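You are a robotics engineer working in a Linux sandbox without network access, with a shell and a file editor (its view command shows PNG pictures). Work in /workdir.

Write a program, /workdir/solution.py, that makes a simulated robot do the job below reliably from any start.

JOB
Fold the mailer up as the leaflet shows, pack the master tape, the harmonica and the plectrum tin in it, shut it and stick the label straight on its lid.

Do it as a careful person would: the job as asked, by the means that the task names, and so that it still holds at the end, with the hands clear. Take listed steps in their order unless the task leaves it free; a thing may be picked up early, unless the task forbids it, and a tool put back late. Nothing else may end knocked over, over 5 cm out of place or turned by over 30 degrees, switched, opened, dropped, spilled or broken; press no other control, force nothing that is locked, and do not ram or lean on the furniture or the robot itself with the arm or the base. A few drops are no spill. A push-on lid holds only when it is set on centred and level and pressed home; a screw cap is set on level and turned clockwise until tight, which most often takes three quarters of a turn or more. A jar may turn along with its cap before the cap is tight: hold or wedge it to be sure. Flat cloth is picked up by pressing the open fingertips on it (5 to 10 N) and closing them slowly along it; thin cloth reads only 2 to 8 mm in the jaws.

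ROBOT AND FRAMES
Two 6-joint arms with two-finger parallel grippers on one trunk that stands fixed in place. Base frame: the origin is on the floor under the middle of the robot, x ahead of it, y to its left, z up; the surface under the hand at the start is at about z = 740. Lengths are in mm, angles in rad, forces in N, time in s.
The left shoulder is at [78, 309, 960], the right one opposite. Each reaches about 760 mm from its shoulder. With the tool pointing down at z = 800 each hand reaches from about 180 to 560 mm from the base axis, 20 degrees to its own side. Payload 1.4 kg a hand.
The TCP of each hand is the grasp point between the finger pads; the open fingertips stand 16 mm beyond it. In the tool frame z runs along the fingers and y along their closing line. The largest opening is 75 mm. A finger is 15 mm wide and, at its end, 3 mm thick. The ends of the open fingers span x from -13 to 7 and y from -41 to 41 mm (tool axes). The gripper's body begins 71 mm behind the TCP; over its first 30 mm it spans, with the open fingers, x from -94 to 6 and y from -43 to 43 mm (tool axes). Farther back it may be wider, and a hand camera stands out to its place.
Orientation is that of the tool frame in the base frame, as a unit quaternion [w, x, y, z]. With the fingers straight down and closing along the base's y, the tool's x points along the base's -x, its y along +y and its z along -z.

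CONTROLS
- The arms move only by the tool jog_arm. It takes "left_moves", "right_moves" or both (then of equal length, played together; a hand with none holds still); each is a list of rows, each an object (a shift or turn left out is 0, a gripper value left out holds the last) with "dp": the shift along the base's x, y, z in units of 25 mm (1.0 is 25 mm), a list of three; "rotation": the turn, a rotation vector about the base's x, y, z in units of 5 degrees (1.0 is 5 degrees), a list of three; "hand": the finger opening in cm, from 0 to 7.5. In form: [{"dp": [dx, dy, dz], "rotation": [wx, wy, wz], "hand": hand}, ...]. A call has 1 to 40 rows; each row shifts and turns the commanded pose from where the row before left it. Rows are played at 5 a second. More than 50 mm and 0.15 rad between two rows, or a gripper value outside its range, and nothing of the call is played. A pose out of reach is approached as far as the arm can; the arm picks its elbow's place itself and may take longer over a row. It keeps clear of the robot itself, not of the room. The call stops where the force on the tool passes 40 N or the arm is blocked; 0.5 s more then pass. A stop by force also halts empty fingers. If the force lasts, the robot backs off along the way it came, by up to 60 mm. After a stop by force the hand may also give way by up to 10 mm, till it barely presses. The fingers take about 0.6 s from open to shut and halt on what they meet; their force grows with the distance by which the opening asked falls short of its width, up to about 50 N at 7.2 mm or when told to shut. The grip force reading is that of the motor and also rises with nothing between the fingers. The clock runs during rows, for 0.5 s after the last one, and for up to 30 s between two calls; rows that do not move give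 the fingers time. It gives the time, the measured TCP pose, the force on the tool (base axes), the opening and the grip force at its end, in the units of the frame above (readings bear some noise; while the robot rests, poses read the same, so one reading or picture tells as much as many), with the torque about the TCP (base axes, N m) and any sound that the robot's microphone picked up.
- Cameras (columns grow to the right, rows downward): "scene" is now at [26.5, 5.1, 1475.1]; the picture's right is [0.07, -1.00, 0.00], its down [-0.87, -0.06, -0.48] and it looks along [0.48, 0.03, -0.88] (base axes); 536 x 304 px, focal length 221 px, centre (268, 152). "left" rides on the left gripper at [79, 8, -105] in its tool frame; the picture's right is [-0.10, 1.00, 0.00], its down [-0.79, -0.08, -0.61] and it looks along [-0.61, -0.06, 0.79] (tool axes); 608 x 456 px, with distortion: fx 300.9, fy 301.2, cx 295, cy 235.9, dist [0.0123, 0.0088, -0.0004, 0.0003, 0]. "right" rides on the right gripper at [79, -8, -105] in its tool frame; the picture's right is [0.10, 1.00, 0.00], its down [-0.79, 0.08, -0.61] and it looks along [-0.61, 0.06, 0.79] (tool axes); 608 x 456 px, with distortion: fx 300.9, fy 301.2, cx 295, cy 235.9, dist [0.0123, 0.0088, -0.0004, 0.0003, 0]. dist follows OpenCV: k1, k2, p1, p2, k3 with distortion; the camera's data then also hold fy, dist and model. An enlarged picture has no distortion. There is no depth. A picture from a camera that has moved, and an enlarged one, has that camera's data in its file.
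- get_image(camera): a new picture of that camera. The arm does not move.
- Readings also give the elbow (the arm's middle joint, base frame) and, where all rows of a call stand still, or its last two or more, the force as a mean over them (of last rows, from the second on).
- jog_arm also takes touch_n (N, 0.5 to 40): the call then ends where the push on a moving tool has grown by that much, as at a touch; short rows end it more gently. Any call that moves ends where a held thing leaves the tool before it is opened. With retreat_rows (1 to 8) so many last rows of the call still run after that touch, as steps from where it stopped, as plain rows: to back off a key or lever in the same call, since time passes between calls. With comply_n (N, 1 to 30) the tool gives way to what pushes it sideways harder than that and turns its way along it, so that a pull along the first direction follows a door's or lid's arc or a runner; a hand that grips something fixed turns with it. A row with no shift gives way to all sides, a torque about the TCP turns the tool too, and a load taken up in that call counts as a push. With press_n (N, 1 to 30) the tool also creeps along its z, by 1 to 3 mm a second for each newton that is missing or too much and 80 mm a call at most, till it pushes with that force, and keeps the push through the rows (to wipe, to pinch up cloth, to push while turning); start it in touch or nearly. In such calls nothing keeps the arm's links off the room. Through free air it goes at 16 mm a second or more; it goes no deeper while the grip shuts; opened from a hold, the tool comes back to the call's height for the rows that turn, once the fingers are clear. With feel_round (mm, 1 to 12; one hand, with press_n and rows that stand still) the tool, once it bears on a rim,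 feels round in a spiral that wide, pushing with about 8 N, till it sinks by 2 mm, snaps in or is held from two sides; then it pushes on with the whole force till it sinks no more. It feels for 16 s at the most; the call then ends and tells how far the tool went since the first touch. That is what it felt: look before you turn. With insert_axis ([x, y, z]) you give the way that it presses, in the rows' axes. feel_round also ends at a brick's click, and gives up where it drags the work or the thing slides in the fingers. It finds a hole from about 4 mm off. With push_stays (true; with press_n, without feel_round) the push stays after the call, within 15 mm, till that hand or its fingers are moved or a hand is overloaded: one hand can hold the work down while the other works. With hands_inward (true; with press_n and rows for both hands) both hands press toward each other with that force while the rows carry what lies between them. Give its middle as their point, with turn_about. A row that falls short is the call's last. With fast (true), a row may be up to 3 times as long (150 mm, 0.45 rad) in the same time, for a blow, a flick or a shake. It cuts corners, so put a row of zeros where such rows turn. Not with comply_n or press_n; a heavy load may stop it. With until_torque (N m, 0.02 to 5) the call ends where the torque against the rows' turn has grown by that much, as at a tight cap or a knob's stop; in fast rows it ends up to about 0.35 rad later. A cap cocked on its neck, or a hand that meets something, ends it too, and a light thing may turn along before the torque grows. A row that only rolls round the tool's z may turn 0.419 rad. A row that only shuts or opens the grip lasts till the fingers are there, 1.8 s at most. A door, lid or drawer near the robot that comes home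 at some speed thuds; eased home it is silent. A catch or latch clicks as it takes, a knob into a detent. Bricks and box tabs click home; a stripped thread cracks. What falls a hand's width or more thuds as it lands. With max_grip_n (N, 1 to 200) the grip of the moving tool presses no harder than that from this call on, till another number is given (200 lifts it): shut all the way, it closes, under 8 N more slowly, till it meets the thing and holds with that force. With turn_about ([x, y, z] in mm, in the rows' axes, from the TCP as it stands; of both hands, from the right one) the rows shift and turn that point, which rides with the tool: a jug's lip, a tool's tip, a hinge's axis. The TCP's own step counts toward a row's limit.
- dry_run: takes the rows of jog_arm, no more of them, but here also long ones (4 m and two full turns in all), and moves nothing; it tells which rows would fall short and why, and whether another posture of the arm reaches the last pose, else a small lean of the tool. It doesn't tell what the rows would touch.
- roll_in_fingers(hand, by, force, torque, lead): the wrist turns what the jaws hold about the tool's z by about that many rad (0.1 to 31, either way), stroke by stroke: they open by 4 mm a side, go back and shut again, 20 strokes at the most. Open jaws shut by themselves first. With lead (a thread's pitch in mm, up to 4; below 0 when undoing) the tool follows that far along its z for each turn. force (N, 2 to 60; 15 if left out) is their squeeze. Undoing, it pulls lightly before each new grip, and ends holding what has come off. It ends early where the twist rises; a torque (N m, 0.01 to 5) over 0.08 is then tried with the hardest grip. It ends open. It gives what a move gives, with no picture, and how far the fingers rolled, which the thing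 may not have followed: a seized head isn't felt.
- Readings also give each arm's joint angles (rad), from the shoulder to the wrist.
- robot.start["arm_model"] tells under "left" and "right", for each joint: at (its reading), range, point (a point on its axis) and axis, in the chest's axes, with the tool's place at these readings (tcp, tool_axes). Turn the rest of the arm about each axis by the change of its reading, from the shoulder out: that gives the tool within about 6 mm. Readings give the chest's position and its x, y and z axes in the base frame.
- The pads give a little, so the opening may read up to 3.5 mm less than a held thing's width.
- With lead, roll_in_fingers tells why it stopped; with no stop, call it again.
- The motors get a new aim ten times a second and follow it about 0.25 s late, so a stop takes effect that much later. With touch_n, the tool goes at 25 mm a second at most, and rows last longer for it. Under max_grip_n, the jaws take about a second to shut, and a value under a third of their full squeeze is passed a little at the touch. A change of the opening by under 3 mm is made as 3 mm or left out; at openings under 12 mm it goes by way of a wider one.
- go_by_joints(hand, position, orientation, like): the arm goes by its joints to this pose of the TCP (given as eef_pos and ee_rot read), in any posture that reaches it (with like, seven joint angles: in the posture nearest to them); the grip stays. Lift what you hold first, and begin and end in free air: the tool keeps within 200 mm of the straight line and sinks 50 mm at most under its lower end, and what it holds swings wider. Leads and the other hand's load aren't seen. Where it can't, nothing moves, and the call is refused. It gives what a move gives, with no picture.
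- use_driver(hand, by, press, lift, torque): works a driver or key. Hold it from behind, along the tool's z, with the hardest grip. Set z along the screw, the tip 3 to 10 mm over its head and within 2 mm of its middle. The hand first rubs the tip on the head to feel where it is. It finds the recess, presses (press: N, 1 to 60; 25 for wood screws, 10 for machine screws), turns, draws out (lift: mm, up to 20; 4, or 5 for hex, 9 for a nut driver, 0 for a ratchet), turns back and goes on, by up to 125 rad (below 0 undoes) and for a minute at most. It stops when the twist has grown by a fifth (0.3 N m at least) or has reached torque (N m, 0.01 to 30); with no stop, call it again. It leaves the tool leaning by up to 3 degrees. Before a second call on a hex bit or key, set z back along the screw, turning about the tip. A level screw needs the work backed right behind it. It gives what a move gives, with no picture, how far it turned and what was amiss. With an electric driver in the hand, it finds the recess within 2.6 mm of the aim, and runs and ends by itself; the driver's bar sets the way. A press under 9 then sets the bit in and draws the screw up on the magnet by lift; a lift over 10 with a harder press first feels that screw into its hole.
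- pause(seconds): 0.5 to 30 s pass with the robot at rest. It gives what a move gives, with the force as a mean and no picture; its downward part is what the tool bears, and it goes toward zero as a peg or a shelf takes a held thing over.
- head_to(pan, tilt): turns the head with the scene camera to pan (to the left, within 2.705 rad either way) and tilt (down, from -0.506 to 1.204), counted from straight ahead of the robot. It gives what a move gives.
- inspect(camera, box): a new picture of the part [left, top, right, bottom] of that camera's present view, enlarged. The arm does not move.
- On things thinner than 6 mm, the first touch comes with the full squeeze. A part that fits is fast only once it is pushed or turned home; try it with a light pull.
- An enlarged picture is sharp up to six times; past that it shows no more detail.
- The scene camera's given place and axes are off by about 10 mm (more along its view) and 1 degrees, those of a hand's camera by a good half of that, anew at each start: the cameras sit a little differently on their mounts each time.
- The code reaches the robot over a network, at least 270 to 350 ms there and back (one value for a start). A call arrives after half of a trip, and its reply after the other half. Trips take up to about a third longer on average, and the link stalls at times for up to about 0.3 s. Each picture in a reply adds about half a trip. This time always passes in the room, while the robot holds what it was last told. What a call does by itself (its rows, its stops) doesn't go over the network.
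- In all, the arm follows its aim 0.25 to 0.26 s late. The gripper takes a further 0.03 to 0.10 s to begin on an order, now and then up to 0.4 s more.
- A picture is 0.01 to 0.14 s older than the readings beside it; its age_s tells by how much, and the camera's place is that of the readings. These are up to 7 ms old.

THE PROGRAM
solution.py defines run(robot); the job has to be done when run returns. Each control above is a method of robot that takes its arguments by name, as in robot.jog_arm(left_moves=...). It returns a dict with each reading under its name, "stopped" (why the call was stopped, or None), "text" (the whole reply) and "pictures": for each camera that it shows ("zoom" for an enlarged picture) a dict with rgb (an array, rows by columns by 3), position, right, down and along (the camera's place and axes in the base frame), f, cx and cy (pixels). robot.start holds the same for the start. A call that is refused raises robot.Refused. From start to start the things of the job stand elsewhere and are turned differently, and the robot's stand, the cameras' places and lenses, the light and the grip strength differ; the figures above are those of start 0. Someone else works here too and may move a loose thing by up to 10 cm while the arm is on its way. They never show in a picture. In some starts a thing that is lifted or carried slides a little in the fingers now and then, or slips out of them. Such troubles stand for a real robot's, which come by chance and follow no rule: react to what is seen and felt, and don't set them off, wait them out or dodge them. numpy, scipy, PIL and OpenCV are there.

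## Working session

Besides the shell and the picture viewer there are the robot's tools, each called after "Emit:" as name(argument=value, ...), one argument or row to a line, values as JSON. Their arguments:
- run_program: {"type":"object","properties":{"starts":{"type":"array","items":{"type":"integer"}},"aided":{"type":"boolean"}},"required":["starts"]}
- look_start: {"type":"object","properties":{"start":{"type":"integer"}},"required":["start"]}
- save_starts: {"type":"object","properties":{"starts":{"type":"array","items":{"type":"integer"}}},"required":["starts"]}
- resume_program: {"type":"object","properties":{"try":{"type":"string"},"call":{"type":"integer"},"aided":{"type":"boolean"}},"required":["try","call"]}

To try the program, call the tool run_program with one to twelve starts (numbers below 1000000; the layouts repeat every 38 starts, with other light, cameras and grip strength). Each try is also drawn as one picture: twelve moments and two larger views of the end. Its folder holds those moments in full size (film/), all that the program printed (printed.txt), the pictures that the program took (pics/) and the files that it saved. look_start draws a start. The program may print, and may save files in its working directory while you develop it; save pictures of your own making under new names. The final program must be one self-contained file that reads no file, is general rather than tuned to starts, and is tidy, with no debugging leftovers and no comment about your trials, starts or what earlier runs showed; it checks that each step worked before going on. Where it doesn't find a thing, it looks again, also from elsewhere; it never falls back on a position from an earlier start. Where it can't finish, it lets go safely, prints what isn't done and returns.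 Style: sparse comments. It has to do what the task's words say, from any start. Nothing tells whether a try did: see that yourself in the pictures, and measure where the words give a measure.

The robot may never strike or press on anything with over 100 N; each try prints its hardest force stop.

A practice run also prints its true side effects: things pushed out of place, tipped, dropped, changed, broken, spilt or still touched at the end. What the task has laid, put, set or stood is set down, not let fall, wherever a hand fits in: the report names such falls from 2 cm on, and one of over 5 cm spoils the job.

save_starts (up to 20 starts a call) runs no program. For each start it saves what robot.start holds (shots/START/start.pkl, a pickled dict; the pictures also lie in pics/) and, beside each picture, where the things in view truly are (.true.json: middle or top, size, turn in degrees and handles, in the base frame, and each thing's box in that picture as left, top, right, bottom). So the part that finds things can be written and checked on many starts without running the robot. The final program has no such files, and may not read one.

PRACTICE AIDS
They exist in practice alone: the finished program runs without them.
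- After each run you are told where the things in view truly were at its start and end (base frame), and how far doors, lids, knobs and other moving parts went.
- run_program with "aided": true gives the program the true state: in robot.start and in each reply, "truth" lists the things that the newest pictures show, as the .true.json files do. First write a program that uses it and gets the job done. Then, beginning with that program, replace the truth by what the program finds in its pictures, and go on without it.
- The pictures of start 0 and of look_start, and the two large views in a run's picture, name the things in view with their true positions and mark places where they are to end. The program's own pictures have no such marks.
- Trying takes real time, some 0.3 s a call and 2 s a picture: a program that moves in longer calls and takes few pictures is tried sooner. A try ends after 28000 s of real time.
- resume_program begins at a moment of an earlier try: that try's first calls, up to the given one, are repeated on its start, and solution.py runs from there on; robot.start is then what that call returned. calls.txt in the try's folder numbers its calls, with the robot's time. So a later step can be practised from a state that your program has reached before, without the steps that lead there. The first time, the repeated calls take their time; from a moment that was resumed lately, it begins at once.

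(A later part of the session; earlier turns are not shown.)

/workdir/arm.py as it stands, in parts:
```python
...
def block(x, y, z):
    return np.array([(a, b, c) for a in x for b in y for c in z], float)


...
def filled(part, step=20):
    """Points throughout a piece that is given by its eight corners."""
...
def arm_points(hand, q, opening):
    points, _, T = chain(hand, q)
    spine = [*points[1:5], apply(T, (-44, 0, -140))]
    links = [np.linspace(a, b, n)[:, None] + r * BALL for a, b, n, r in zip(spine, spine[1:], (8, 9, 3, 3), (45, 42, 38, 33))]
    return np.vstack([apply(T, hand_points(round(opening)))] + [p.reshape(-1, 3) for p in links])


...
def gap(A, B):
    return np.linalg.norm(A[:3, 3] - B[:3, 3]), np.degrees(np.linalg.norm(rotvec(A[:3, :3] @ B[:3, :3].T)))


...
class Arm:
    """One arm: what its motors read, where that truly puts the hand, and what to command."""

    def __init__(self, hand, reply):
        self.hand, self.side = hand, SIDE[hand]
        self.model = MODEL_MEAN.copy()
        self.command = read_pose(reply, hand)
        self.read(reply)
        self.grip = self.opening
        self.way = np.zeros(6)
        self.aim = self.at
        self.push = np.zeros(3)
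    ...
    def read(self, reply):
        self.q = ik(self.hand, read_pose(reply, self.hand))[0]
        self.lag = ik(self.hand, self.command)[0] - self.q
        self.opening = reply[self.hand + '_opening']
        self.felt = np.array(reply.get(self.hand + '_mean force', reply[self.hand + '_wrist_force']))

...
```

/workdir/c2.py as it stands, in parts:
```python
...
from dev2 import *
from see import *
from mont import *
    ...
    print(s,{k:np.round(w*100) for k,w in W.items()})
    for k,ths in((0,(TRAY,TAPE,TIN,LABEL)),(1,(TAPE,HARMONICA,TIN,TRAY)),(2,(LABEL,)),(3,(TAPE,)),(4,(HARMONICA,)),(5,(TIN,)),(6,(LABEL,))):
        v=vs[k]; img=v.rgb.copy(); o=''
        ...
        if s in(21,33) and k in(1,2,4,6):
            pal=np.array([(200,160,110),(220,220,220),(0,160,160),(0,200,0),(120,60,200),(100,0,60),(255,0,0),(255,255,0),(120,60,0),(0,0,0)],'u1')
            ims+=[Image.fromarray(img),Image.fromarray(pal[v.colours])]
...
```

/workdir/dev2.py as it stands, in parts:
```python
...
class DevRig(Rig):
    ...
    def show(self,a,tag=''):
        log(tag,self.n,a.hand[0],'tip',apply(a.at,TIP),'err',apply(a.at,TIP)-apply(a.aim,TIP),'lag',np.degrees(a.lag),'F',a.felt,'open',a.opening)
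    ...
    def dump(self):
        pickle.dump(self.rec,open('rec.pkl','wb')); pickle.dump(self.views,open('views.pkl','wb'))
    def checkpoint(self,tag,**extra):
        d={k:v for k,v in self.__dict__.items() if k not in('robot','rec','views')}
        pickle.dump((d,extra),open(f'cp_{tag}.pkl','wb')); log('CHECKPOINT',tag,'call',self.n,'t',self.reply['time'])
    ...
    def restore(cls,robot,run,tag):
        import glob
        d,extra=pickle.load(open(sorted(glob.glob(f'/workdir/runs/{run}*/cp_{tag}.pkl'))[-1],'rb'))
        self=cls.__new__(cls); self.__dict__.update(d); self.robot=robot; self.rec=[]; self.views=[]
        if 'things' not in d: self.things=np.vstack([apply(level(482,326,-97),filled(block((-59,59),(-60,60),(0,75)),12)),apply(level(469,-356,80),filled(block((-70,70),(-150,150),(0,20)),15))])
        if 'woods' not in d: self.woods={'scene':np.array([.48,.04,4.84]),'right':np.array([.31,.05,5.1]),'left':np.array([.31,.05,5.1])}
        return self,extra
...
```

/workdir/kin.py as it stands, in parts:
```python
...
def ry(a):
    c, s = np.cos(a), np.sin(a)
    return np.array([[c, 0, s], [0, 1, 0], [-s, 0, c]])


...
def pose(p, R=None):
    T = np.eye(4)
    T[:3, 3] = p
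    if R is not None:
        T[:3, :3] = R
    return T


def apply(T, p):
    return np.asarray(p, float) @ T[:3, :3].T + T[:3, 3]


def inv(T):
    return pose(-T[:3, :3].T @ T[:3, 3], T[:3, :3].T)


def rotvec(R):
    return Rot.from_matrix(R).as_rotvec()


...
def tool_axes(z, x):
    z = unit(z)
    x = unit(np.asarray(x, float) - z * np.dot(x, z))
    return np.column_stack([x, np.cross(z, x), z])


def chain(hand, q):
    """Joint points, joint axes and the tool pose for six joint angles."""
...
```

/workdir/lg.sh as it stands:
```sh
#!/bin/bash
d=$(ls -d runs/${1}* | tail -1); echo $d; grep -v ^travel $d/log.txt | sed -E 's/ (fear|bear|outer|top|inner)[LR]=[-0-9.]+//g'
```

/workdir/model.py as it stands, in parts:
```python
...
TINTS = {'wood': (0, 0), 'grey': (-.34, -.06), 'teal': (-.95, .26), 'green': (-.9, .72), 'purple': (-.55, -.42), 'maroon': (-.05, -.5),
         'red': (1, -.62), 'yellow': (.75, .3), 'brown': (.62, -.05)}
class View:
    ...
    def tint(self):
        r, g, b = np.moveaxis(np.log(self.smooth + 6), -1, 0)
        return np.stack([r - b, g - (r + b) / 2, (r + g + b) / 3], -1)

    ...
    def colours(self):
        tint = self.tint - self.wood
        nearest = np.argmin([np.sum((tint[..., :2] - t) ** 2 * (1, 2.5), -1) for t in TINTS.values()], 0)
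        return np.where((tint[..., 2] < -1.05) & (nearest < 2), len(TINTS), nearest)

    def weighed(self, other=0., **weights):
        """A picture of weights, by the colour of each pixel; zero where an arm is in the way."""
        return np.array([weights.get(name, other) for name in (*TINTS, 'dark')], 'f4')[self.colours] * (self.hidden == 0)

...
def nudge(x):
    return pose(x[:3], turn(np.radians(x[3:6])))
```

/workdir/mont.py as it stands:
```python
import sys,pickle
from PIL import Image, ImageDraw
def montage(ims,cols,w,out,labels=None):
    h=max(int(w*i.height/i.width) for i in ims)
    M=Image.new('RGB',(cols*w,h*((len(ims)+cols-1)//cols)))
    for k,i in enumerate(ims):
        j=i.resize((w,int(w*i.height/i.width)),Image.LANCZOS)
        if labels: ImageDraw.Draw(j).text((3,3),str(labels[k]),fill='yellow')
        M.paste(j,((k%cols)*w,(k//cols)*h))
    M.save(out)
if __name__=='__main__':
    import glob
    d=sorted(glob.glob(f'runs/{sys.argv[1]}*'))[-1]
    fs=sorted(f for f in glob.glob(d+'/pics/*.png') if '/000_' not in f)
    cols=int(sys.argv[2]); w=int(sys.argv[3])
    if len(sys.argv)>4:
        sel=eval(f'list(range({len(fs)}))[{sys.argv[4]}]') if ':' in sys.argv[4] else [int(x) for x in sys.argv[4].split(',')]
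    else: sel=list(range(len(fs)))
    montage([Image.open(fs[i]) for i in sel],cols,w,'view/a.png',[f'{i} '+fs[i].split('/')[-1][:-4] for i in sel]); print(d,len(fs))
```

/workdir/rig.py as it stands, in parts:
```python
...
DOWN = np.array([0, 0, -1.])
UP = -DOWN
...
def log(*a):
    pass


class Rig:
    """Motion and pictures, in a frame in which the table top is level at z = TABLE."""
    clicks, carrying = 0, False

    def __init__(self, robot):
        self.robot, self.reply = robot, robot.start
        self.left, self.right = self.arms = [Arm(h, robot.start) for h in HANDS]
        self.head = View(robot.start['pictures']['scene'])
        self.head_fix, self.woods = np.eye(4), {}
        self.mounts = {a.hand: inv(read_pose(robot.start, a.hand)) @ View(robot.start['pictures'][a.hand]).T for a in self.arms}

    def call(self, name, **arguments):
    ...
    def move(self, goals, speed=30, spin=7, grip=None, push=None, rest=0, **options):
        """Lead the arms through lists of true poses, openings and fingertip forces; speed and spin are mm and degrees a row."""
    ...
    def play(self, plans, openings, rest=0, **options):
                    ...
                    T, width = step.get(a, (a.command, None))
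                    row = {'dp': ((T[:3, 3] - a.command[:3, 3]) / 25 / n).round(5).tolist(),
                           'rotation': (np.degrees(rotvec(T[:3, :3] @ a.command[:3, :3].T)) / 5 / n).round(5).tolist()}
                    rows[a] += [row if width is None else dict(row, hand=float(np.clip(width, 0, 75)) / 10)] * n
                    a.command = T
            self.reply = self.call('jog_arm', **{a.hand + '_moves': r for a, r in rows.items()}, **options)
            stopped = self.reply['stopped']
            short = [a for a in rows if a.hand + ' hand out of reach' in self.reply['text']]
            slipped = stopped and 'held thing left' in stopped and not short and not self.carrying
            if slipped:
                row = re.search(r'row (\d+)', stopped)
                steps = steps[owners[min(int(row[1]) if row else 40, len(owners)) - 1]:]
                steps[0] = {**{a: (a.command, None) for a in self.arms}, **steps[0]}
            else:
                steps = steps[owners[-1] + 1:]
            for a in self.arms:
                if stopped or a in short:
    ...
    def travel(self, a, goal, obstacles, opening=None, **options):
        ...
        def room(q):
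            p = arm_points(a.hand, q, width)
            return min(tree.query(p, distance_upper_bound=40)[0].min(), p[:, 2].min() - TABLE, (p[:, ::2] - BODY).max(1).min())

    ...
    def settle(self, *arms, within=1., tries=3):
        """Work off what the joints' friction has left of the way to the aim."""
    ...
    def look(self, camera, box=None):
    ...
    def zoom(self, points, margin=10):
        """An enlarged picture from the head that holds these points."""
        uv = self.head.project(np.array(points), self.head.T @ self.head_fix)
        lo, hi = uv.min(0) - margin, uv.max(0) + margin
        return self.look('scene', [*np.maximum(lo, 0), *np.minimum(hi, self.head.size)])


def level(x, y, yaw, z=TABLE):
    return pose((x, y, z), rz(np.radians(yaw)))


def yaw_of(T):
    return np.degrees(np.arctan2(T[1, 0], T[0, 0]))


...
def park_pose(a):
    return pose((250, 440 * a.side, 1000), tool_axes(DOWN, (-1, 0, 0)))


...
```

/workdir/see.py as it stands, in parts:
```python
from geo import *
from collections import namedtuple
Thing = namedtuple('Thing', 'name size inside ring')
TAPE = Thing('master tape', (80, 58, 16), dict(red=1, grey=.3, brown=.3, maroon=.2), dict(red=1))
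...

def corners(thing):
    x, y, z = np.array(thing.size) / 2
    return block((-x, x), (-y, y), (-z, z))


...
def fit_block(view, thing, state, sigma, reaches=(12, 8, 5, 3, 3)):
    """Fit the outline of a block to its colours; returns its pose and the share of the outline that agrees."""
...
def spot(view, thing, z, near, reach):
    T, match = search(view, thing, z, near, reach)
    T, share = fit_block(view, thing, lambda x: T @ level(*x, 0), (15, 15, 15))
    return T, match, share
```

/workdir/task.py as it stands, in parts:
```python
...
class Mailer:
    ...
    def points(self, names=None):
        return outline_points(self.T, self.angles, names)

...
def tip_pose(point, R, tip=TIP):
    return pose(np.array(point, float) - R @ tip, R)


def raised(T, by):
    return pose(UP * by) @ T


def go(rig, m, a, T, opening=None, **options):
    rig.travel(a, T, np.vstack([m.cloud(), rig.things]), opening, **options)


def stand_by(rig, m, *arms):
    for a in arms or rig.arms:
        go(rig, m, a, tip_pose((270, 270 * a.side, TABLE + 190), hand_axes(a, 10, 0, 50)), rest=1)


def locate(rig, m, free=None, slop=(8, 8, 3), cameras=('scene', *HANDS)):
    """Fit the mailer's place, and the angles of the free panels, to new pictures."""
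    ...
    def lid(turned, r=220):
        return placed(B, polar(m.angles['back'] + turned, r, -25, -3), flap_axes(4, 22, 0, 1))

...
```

View /workdir/view/a.png

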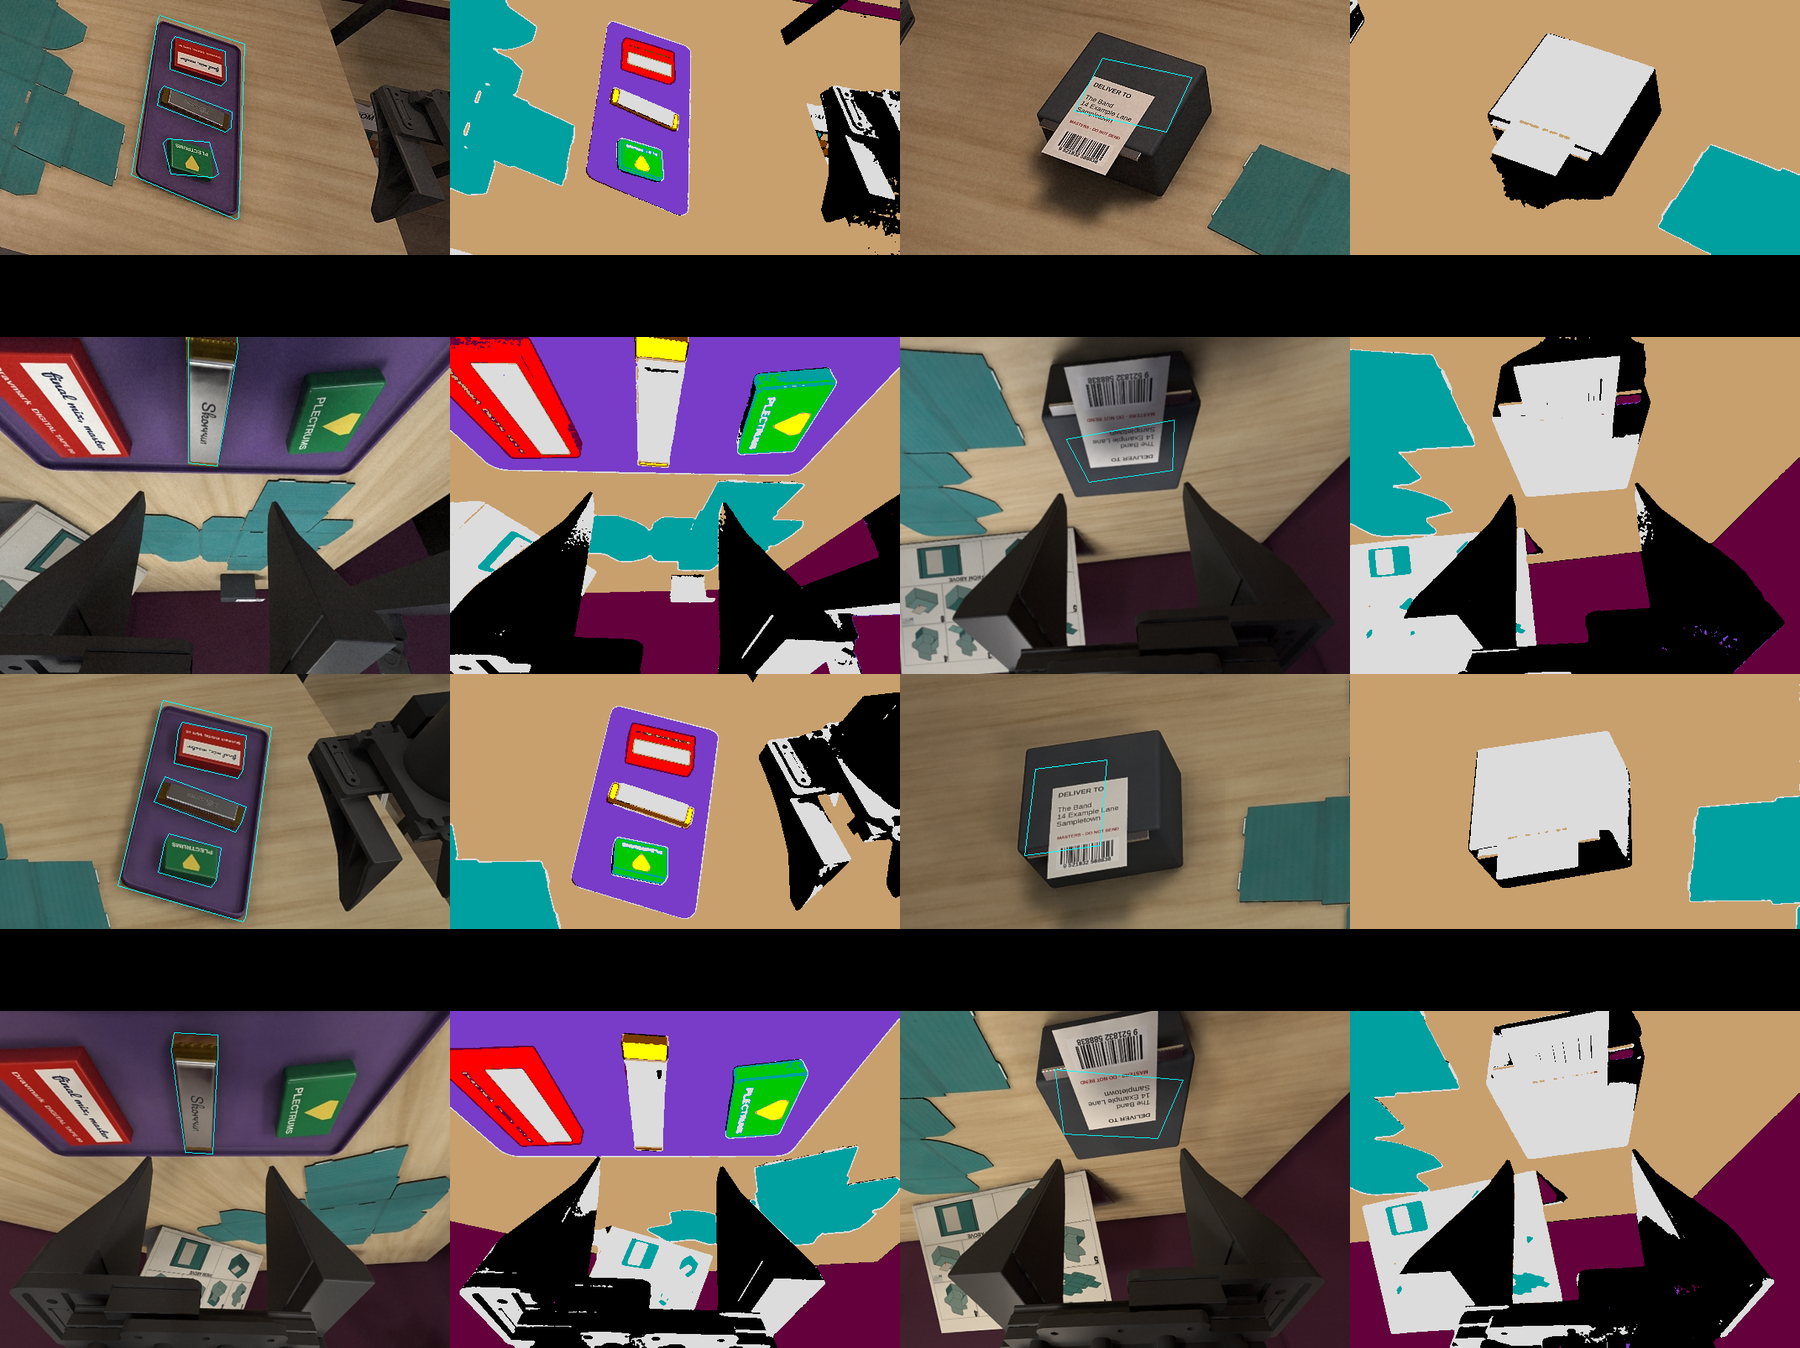

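```bash
cd /workdir; python3 - <<'E'
s=open('model.py').read()
s=s.replace("        return np.where((tint[..., 2] < -1.05) & (nearest < 2), len(TINTS), nearest)","        return np.select([(tint[..., 2] < -1.05) & (nearest < 2), (tint[..., 2] > -.42) & (nearest == 1)], [len(TINTS), len(TINTS) + 1], nearest)")
s=s.replace("(*TINTS, 'dark')","(*TINTS, 'dark', 'white')")
open('model.py','w').write(s)
s=open('see.py').read()
i=s.index("TAPE ="); j=s.index("def corners")
s=s[:i]+'''TAPE = Thing('master tape', (80, 58, 16), dict(red=1, white=.3, grey=.3, brown=.3, maroon=.2), dict(red=1))
TIN = Thing('plectrum tin', (60, 46, 16), dict(green=1, yellow=1, teal=.2, white=.1, grey=.1), dict(green=1, teal=.3))
HARMONICA = Thing('harmonica', (100, 27, 18), dict(white=1, grey=1, yellow=.8, brown=.8, dark=.3), dict(white=1, grey=1, red=1, green=1, dark=.7))
LABEL = Thing('label', (64, 90, 0), dict(white=1, grey=-.2), dict(white=1, teal=.3))
TRAY = Thing('tray', (138, 298, 8), dict(purple=1, red=.5, green=.5, white=.2, grey=.2, yellow=.3, brown=.2), dict(purple=1, maroon=1))


'''+s[j:]
open('see.py','w').write(s)
s=open('c2.py').read().replace("(0,0,0)]","(0,0,0),(255,255,255)]").replace("(220,220,220)","(140,140,140)").replace("(TRAY,TAPE,TIN,LABEL)","(TRAY,LABEL)")
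open('c2.py','w').write(s)
s=open('rig.py').read()
s=s.replace("            p = arm_points(a.hand, q, width)\n","            p = np.vstack([arm_points(a.hand, q, width), apply(chain(a.hand, q)[2], a.load)])\n")
s=s.replace("not short and not self.carrying","not short and not any(len(a.load) for a in self.arms)").replace("    clicks, carrying = 0, False\n","    clicks = 0\n")
open('rig.py','w').write(s)
s=open('arm.py').read()
s=s.replace('''and what to command."""\n''','''and what to command."""\n    load = np.zeros((0, 3))\n''')
open('arm.py','w').write(s)
s=open('task.py').read()
s=s.replace("from geo import *","from see import *")
open('task.py','w').write(s)
E
python3 c2.py | grep -E '^   [0256]|plec' | cut -c1-220
cat > pack.py <<'E'
from lid import *

CORNER = np.array([6, 0, 16.])
LEAN = 33


def grasp_of(thing, lean=LEAN):
    """The hand in the frame of a thing that it holds across its width."""
    return tip_pose((0, 0, 2.5 - thing.size[2] / 2), ry(-np.radians(lean)) @ tool_axes(DOWN, (-1, 0, 0)), CORNER)


def facing(a, T):
    """The same block, turned so that its length points away from this arm's shoulder."""
    away = T[:3, 3] - (60, 300 * a.side, 0)
    return T if away[:2] @ T[:2, 0] > 0 else T @ level(0, 0, 180, 0)


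def backed(T, by):
    return T @ pose((0, 0, -by))


def pick(rig, m, thing, T):
    R = rig.right
    T, grasp = facing(R, T), grasp_of(thing)
    for _ in range(3):
        go(rig, m, R, backed(T @ grasp, 75), 75, rest=1)
        seen, match, share = spot(rig.look('right'), thing, T[2, 3], T[:3, 3], 130)
        seen = seen @ level(0, 0, 180 * (seen[:3, 0] @ T[:3, 0] < 0), 0)
        shift, T = gap(seen, T), seen
        log('item', thing.name, T[:3, 3], yaw_of(T), match, share, shift, rig.truth.get(thing.name, {}).get('centre'))
        if shift[0] < 15:
            break
    rig.move({R: [backed(T @ grasp, 45), backed(T @ grasp, 25)]}, grip={R: min(75, thing.size[1] + 26)}, speed=15, rest=1)
    rig.move({R: T @ grasp}, speed=8, rest=1)
    rig.settle(R)
    rig.show(R, 'at item')
    rig.move({}, grip={R: 0}, rest=6, max_grip_n=25)
    log('grip', R.opening)
    held = inv(R.at) @ T
    R.load = apply(held, filled(corners(thing)))
    rig.move({R: [raised(T @ grasp, z) for z in (12, 45)]}, speed=12, rest=1)
    return inv(grasp)


def in_hand(rig, thing, held):
    R = rig.right
    view = rig.look('right')
    T, share = fit_block(view, thing, lambda x: R.at @ held @ nudge((x[0], x[1], x[2], 0, x[3], x[4])), (8, 1, 4, 8, 1))
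    log('in hand', thing.name, (inv(held) @ inv(R.at) @ T)[:3, 3], np.degrees(rotvec((inv(held) @ inv(R.at) @ T)[:3, :3])), share)
    return inv(R.at) @ T


def put_in(rig, m, thing, held, height):
    R = rig.right
    place = level(0, 4, 180 if thing is HARMONICA else 90, 3 + height + thing.size[2] / 2)

    def at(z):
        return raised(m.T @ place, z) @ inv(held)
    above = 88 - height
    go(rig, m, R, pose(-25 * m.T[:3, 1]) @ at(above + 10), rest=1)
    in_hand(rig, thing, held); rig.zoom(m.points())
    rig.move({R: at(above)}, speed=15, rest=1)
    rig.settle(R)
    rig.move({R: at(12)}, speed=10, rest=1)
    rig.settle(R)
    rig.show(R, 'over')
    rig.move({R: at(0)}, push={R: DOWN * 1.5}, speed=5, rest=2)
    rig.show(R, 'down'); log(rig.truth.get(thing.name))
    R.load = R.load[:0]
    rig.move({}, grip={R: thing.size[1] + 9}, push={R: 0 * UP}, rest=3, max_grip_n=200)
    rig.move({R: [at(20), at(above), pose(-25 * m.T[:3, 1]) @ at(above + 10)]}, speed=14)
E
cat > solution.py <<'E'
import sys
sys.path.insert(0,'/workdir')
from dev2 import *
import task, lid, pack
from pack import *
task.log=lid.log=pack.log=log
def run(robot):
    g,e=DevRig.restore(robot,'040','open'); L,R=g.arms; m=e['m']
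    try:
        h=0
        for th in (TAPE,TIN,HARMONICA):
            go(g,m,R,park_pose(R),rest=1)
            log(locate(g,m,cameras=('scene',)),g.truth['mailer'])
            v=g.zoom(apply(level(463,-353,0),block((-190,190),(-150,150),(0,))),0)
            T,a,b=spot(v,th,744+th.size[2]/2,(463,-353),200); log(th.name,T[:3,3],yaw_of(T),a,b,g.truth[th.name])
            held=pick(g,m,th,T); put_in(g,m,th,held,h); h+=th.size[2]
        stand_by(g,m); g.zoom(m.points())
        for th in (TAPE,TIN,HARMONICA): log(g.truth[th.name])
        g.checkpoint('packed',m=m)
    except Failed as e: log(e)
    finally: g.dump()
E
```

```text
   0  | tray [-1.7 20.1] 0 m0.54 s0.70 | labe [1.9 7.4] -0 m0.99 s0.33
   1  | mast [-6.4 20.6] -0 m0.63 s1.00 | harm [-2.8 20.1] 2 m0.82 s0.44 | plec [ 0.4 18.3] -2 m0.76 s0.75 | tray [-1.3 20. ] -0 m0.65 s0.55
   2  | labe [2.4 8. ] -0 m0.89 s1.00
   5  | plec [-2.6 -9.4] -2 m0.80 s0.38
   6  | labe [ 2.2 -2.3] 10 m0.74 s0.38
   0  | tray [-7.6 -3.7] -1 m0.55 s0.84 | labe [  7.6 -20.5] -2 m0.98 s0.05
   1  | mast [-3.3 -7.2] -1 m0.57 s1.00 | harm [-4.9 -5.8] -4 m0.87 s0.53 | plec [-8.7 -3.4] -1 m0.69 s0.95 | tray [-6.9 -4.6] -1 m0.70 s0.79
   2  | labe [  8.2 -19.4] -1 m0.97 s1.00
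   5  | plec [-4.2 -5.1] -1 m0.83 s1.00
   6  | labe [-9.6 -6.8] -1 m0.87 s0.95
   0  | tray [-10.9  27.5] 1 m0.50 s0.80 | labe [-24.2   8.3] 0 m0.98 s0.39
   1  | mast [-14.3  33.1] 1 m0.59 s1.00 | harm [-12.5  28.9] -2 m0.78 s0.53 | plec [-10.9  24.2] -0 m0.71 s0.87 | tray [-10.2  26.8] 1 m0.66 s0.83
   2  | labe [-23.1  10.6] 1 m0.96 s1.00
   5  | plec [-17.1  -4.2] -0 m0.59 s0.75
   6  | labe [-4.2  6.3] 0 m0.76 s0.73
   0  | tray [6.4 9.1] 0 m0.57 s0.93 | labe [-3.5  2.9] -0 m0.99 s0.28
   1  | mast [6.  9.6] 1 m0.60 s1.00 | harm [8.  8.4] 3 m0.87 s0.51 | plec [7.7 7.5] 1 m0.71 s0.95 | tray [7.3 9.1] 0 m0.68 s0.98
   2  | labe [-3.5  4.7] 1 m0.96 s1.00
   5  | plec [ 0.6 -1.8] -2 m0.42 s0.78
   6  | labe [-3.4 16.9] -0 m0.94 s0.47
   0  | tray [ 4.6 -0.6] 0 m0.63 s0.33 | labe [1.  1.4] 0 m0.99 s0.29
   1  | mast [ 6.  -1.2] -0 m0.58 s1.00 | harm [ 7.2 -2. ] -1 m0.87 s0.83 | plec [ 8.1 -2.4] -0 m0.73 s0.97 | tray [ 5.4 -1. ] -0 m0.71 s0.52
   2  | labe [2.2 1.9] 1 m0.96 s1.00
   5  | plec [0.3 6.7] -3 m0.78 s1.00
   6  | labe [0.2 4. ] -2 m0.97 s0.25
   0  | tray [-17.3  25.3] 0 m0.44 s0.76 | labe [-16.9  23.4] 1 m1.00 s0.13
   1  | mast [-19.2  26.7] 0 m0.58 s1.00 | harm [-16.3  24.5] -3 m0.81 s0.61 | plec [-16.3  21.9] -1 m0.79 s0.95 | tray [-17.2  24.8] 0 m0.68 s0.82
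   2  | labe [-13.5  23.8] 0 m0.97 s0.99
   5  | plec [4.  4.1] 2 m0.76 s1.00
   6  | labe [-15.9  -0.4] 4 m0.82 s0.88
```

Emit:
resume_program(
  try="040_start21",
  call=224,
  aided=true,
)

```text
start 21: the program ran to its end; ended at 696 s after 73 calls; force stops 0; side effects: post harmonica is still touched; post box lid is still touched; post box flap is still touched; picture: runs/056_start21/film.png
truly, at the start (base frame, mm): mailer middle [402.0, -11.0, 741.0], turned -102.0 degrees; master tape middle [550.0, -368.0, 752.0], turned 83.0 degrees; mailer inside top [406.0, -12.0, 743.0], turned -102.0 degrees; harmonica middle [455.0, -352.0, 753.0], turned 76.0 degrees; plectrum tin middle [369.0, -336.0, 752.0], turned 86.0 degrees; label middle [439.0, 334.0, 815.0], turned -97.0 degrees; label feeder middle [476.0, 329.0, 777.0], turned -97.0 degrees; mailer left inner wall middle [443.0, 181.0, 741.0], turned to 0.0 degrees (shut 90.0, open 0.0); purple post tray middle [463.0, -353.0, 746.0], turned 80.0 degrees; mailer left wall top middle [435.0, 144.0, 741.0], turned to 0.0 degrees (shut 90.0, open 0.0); mailer left front ear middle [335.0, 111.0, 741.0], turned to -0.0 degrees (shut 90.0, open 0.0); mailer left outer wall middle [427.0, 106.0, 741.0], turned to -0.0 degrees (shut 90.0, open 0.0); mailer right inner wall middle [362.0, -203.0, 741.0], turned to 0.0 degrees (shut 90.0, open 0.0); mailer front wall middle [313.0, 8.0, 741.0], turned to 0.0 degrees (shut 90.0, open 0.0); mailer left back ear middle [513.0, 74.0, 741.0], turned to 0.0 degrees (shut 90.0, open 0.0)
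truly, at the end (base frame, mm): mailer middle [434.0, -80.0, 744.0], turned -91.0 degrees; master tape middle [576.0, -374.0, 752.0], turned 83.0 degrees; mailer inside top [438.0, -81.0, 745.0], turned -91.0 degrees; harmonica middle [465.0, -76.0, 816.0], turned 89.0 degrees; plectrum tin middle [428.0, -87.0, 753.0], turned 179.0 degrees; label middle [439.0, 334.0, 815.0], turned -97.0 degrees; mailer lid middle [498.0, -81.0, 867.0], turned to -1.1 degrees (shut 90.0, open 0.0); mailer back wall middle [492.0, -81.0, 777.0], turned to 89.1 degrees (shut 90.0, open 0.0); mailer left wall top middle [438.0, 0.0, 815.0], turned to 88.4 degrees (shut 90.0, open 0.0); mailer right wall top middle [435.0, -161.0, 815.0], turned to 82.2 degrees (shut 90.0, open 0.0); mailer left inner wall middle [437.0, -4.0, 780.0], turned to 91.0 degrees (shut 90.0, open 0.0); mailer right inner wall middle [434.0, -157.0, 780.0], turned to 97.2 degrees (shut 90.0, open 0.0); mailer front wall middle [378.0, -80.0, 781.0], turned to 89.2 degrees (shut 90.0, open 0.0); mailer left outer wall middle [437.0, 3.0, 779.0], turned to 89.6 degrees (shut 90.0, open 0.0); mailer right outer wall middle [434.0, -164.0, 779.0], turned to 89.7 degrees (shut 90.0, open 0.0); mailer left lid wing middle [500.0, 17.0, 867.0], turned to 0.2 degrees (shut 90.0, open 0.0)
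truly, parts that move: mailer left inner wall turns from 90 (shut) to 0 (open) degrees: 0 at the start, 0 to 91 on the way, 91 at the end; mailer left wall top turns from 90 (shut) to 0 (open) degrees: 0 at the start, 0 to 88.4 on the way, 88.4 at the end; mailer left front ear turns from 90 (shut) to 0 (open) degrees: -0 at the start, -0 to 89.5 on the way, 89.5 at the end; mailer left outer wall turns from 90 (shut) to 0 (open) degrees: -0 at the start, -0 to 89.6 on the way, 89.6 at the end; mailer right inner wall turns from 90 (shut) to 0 (open) degrees: 0 at the start, 0 to 97.2 on the way, 97.2 at the end; mailer front wall turns from 90 (shut) to 0 (open) degrees: 0 at the start, 0 to 89.2 on the way, 89.2 at the end; mailer left back ear turns from 90 (shut) to 0 (open) degrees: 0 at the start, 0 to 89.5 on the way, 89.5 at the end; mailer right wall top turns from 90 (shut) to 0 (open) degrees: 82.2 at the start, 82.2 to 82.2 on the way, 82.2 at the end
```

```bash
cd /workdir; ./lg.sh | cut -c1-260; python3 mont.py $(ls runs | tail -1) 5 380 1:
```

```text
runs/056_start21
locate [435.7 -95.5] -92.55 {} moved [ 0.1  0.2 -0. ] sd [1.7 1.8 0.3] 366 436
0.84 {'name': 'mailer', 'centre': [431.0, -93.0, 741.0], 'size': [166.0, 113.0, 3.0], 'yaw': -93.0, 'tilt': 0, 'foot_top_z': [740.0, 743.0], 'n': 226}
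master tape [ 557.5 -371.3  752. ] 84.97 0.62 1.0 {'name': 'master tape', 'centre': [551.0, -372.0, 752.0], 'size': [80.0, 58.0, 16.0], 'yaw': 85.0, 'tilt': 0, 'foot_top_z': [744.0, 760.0], 'n': 227}
item master tape [ 558.4 -368.4  752. ] -94.84 0.27 1.0 (np.float64(3.0590261046752585), np.float64(0.19215180826446834)) [551.0, -372.0, 752.0]
at item 234 r tip [ 556.2 -373.2  746.9] err [-1.8 -0.6 -2.4] lag [ 0.2 -2.6  2.5 -1.3 -0.6  0.5] F [ 3.8  0.1 -0.9] open 74.9
grip 36.4
in hand master tape [155.7  -0.5 -47.9] [ -0.  -16.2   0.2] 1.0
over 247 r tip [444.8 -96.5 758.8] err [ 1.  -0.6 -1.4] lag [ 0.4 -1.9  0.8 -0.6  1.   0.7] F [ 1.   1.  -2.5] open 0.0
down 248 r tip [439.7 -99.3 743.4] err [-4.1 -3.4 -4.8] lag [ 0.5  1.1  1.4 -0.9  0.6 -0.2] F [-0.8  0.3  2.8] open 0.0
{'name': 'master tape', 'centre': [576.0, -374.0, 752.0], 'size': [80.0, 58.0, 16.0], 'yaw': 83.0, 'tilt': 0, 'foot_top_z': [744.0, 760.0], 'n': 248}
locate [438.2 -84.5] -91.04 {} moved [-11.1   2.    1.5] sd [1.7 1.9 0.3] 352 433
0.81 {'name': 'mailer', 'centre': [434.0, -81.0, 741.0], 'size': [166.0, 113.0, 3.0], 'yaw': -91.0, 'tilt': 0, 'foot_top_z': [740.0, 743.0], 'n': 252}
plectrum tin [ 378.6 -345.8  752. ] 89.19 0.76 0.88 {'name': 'plectrum tin', 'centre': [370.0, -345.0, 752.0], 'size': [60.0, 46.0, 16.0], 'yaw': 88.0, 'tilt': 0, 'foot_top_z': [744.0, 760.0], 'n': 253}
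item plectrum tin [ 378.1 -345.5  752. ] -91.82 0.15 0.82 (np.float64(0.5626337080619741), np.float64(1.0026374045316424)) [370.0, -345.0, 752.0]
at item 260 r tip [ 382.3 -350.9  750.9] err [ 4.4 -1.2  1.7] lag [ 0.4  0.8  1.2  0.7 -0.7  0.9] F [0.3 1.  1. ] open 71.8
grip 45.1
in hand plectrum tin [-55.9   0.3  27.8] [ -0. -29.   0.] 0.95
over 273 r tip [447.6 -83.8 778. ] err [1.2 0.8 1.8] lag [ 0.4 -1.7 -0.2  0.2  1.2 -0.2] F [-0.6 -0.1 -2.3] open 45.1
down 274 r tip [438.3 -88.4 755.9] err [-8.1 -3.8 -8.3] lag [ 0.3  0.9  1.2 -1.2  0.7  0.7] F [0.1 0.2 1.1] open 45.1
{'name': 'plectrum tin', 'centre': [427.0, -87.0, 759.0], 'size': [60.0, 46.0, 16.0], 'yaw': 179.0, 'tilt': 3, 'foot_top_z': [749.0, 769.0], 'n': 274}
locate [438.4 -83.8] -91.14 {} moved [-0.7  0.2 -0.1] sd [1.7 1.8 0.3] 375 435
0.86 {'name': 'mailer', 'centre': [434.0, -81.0, 741.0], 'size': [166.0, 113.0, 3.0], 'yaw': -91.0, 'tilt': 0, 'foot_top_z': [740.0, 743.0], 'n': 278}
harmonica [ 463.2 -357.9  753. ] 80.13 0.84 0.5 {'name': 'harmonica', 'centre': [456.0, -358.0, 753.0], 'size': [100.0, 27.0, 18.0], 'yaw': 78.0, 'tilt': 0, 'foot_top_z': [744.0, 762.0], 'n': 279}
item harmonica [ 466.4 -354.7  753. ] 77.73 0.84 0.96 (np.float64(4.543198553798329), np.float64(2.3978369983392693)) [456.0, -358.0, 753.0]
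at item 286 r tip [ 475.  -351.3  754.4] err [ 7.7 -0.7  5.1] lag [-0.3 -2.5  0.9 -1.1  0.6  0.6] F [-0.5  0.8 -1.7] open 52.8
grip 26.2
in hand harmonica [ 4.1  0.7 -6.8] [ 0.  -0.3  0.1] 0.52
  TEXT 296 the right forearm leant on something, up to 7 N
STOPPED 297 stopped in row 2 (right hand): the arm was blocked (forearm on something outside); the commanded pose is now the measured one
  TEXT 297 the right forearm leant on something, up to 13 N
stopped in row 2 (right hand): the arm was blocked (forearm on something outside); the commanded pose is now the measured one
runs/056_start21 16
```

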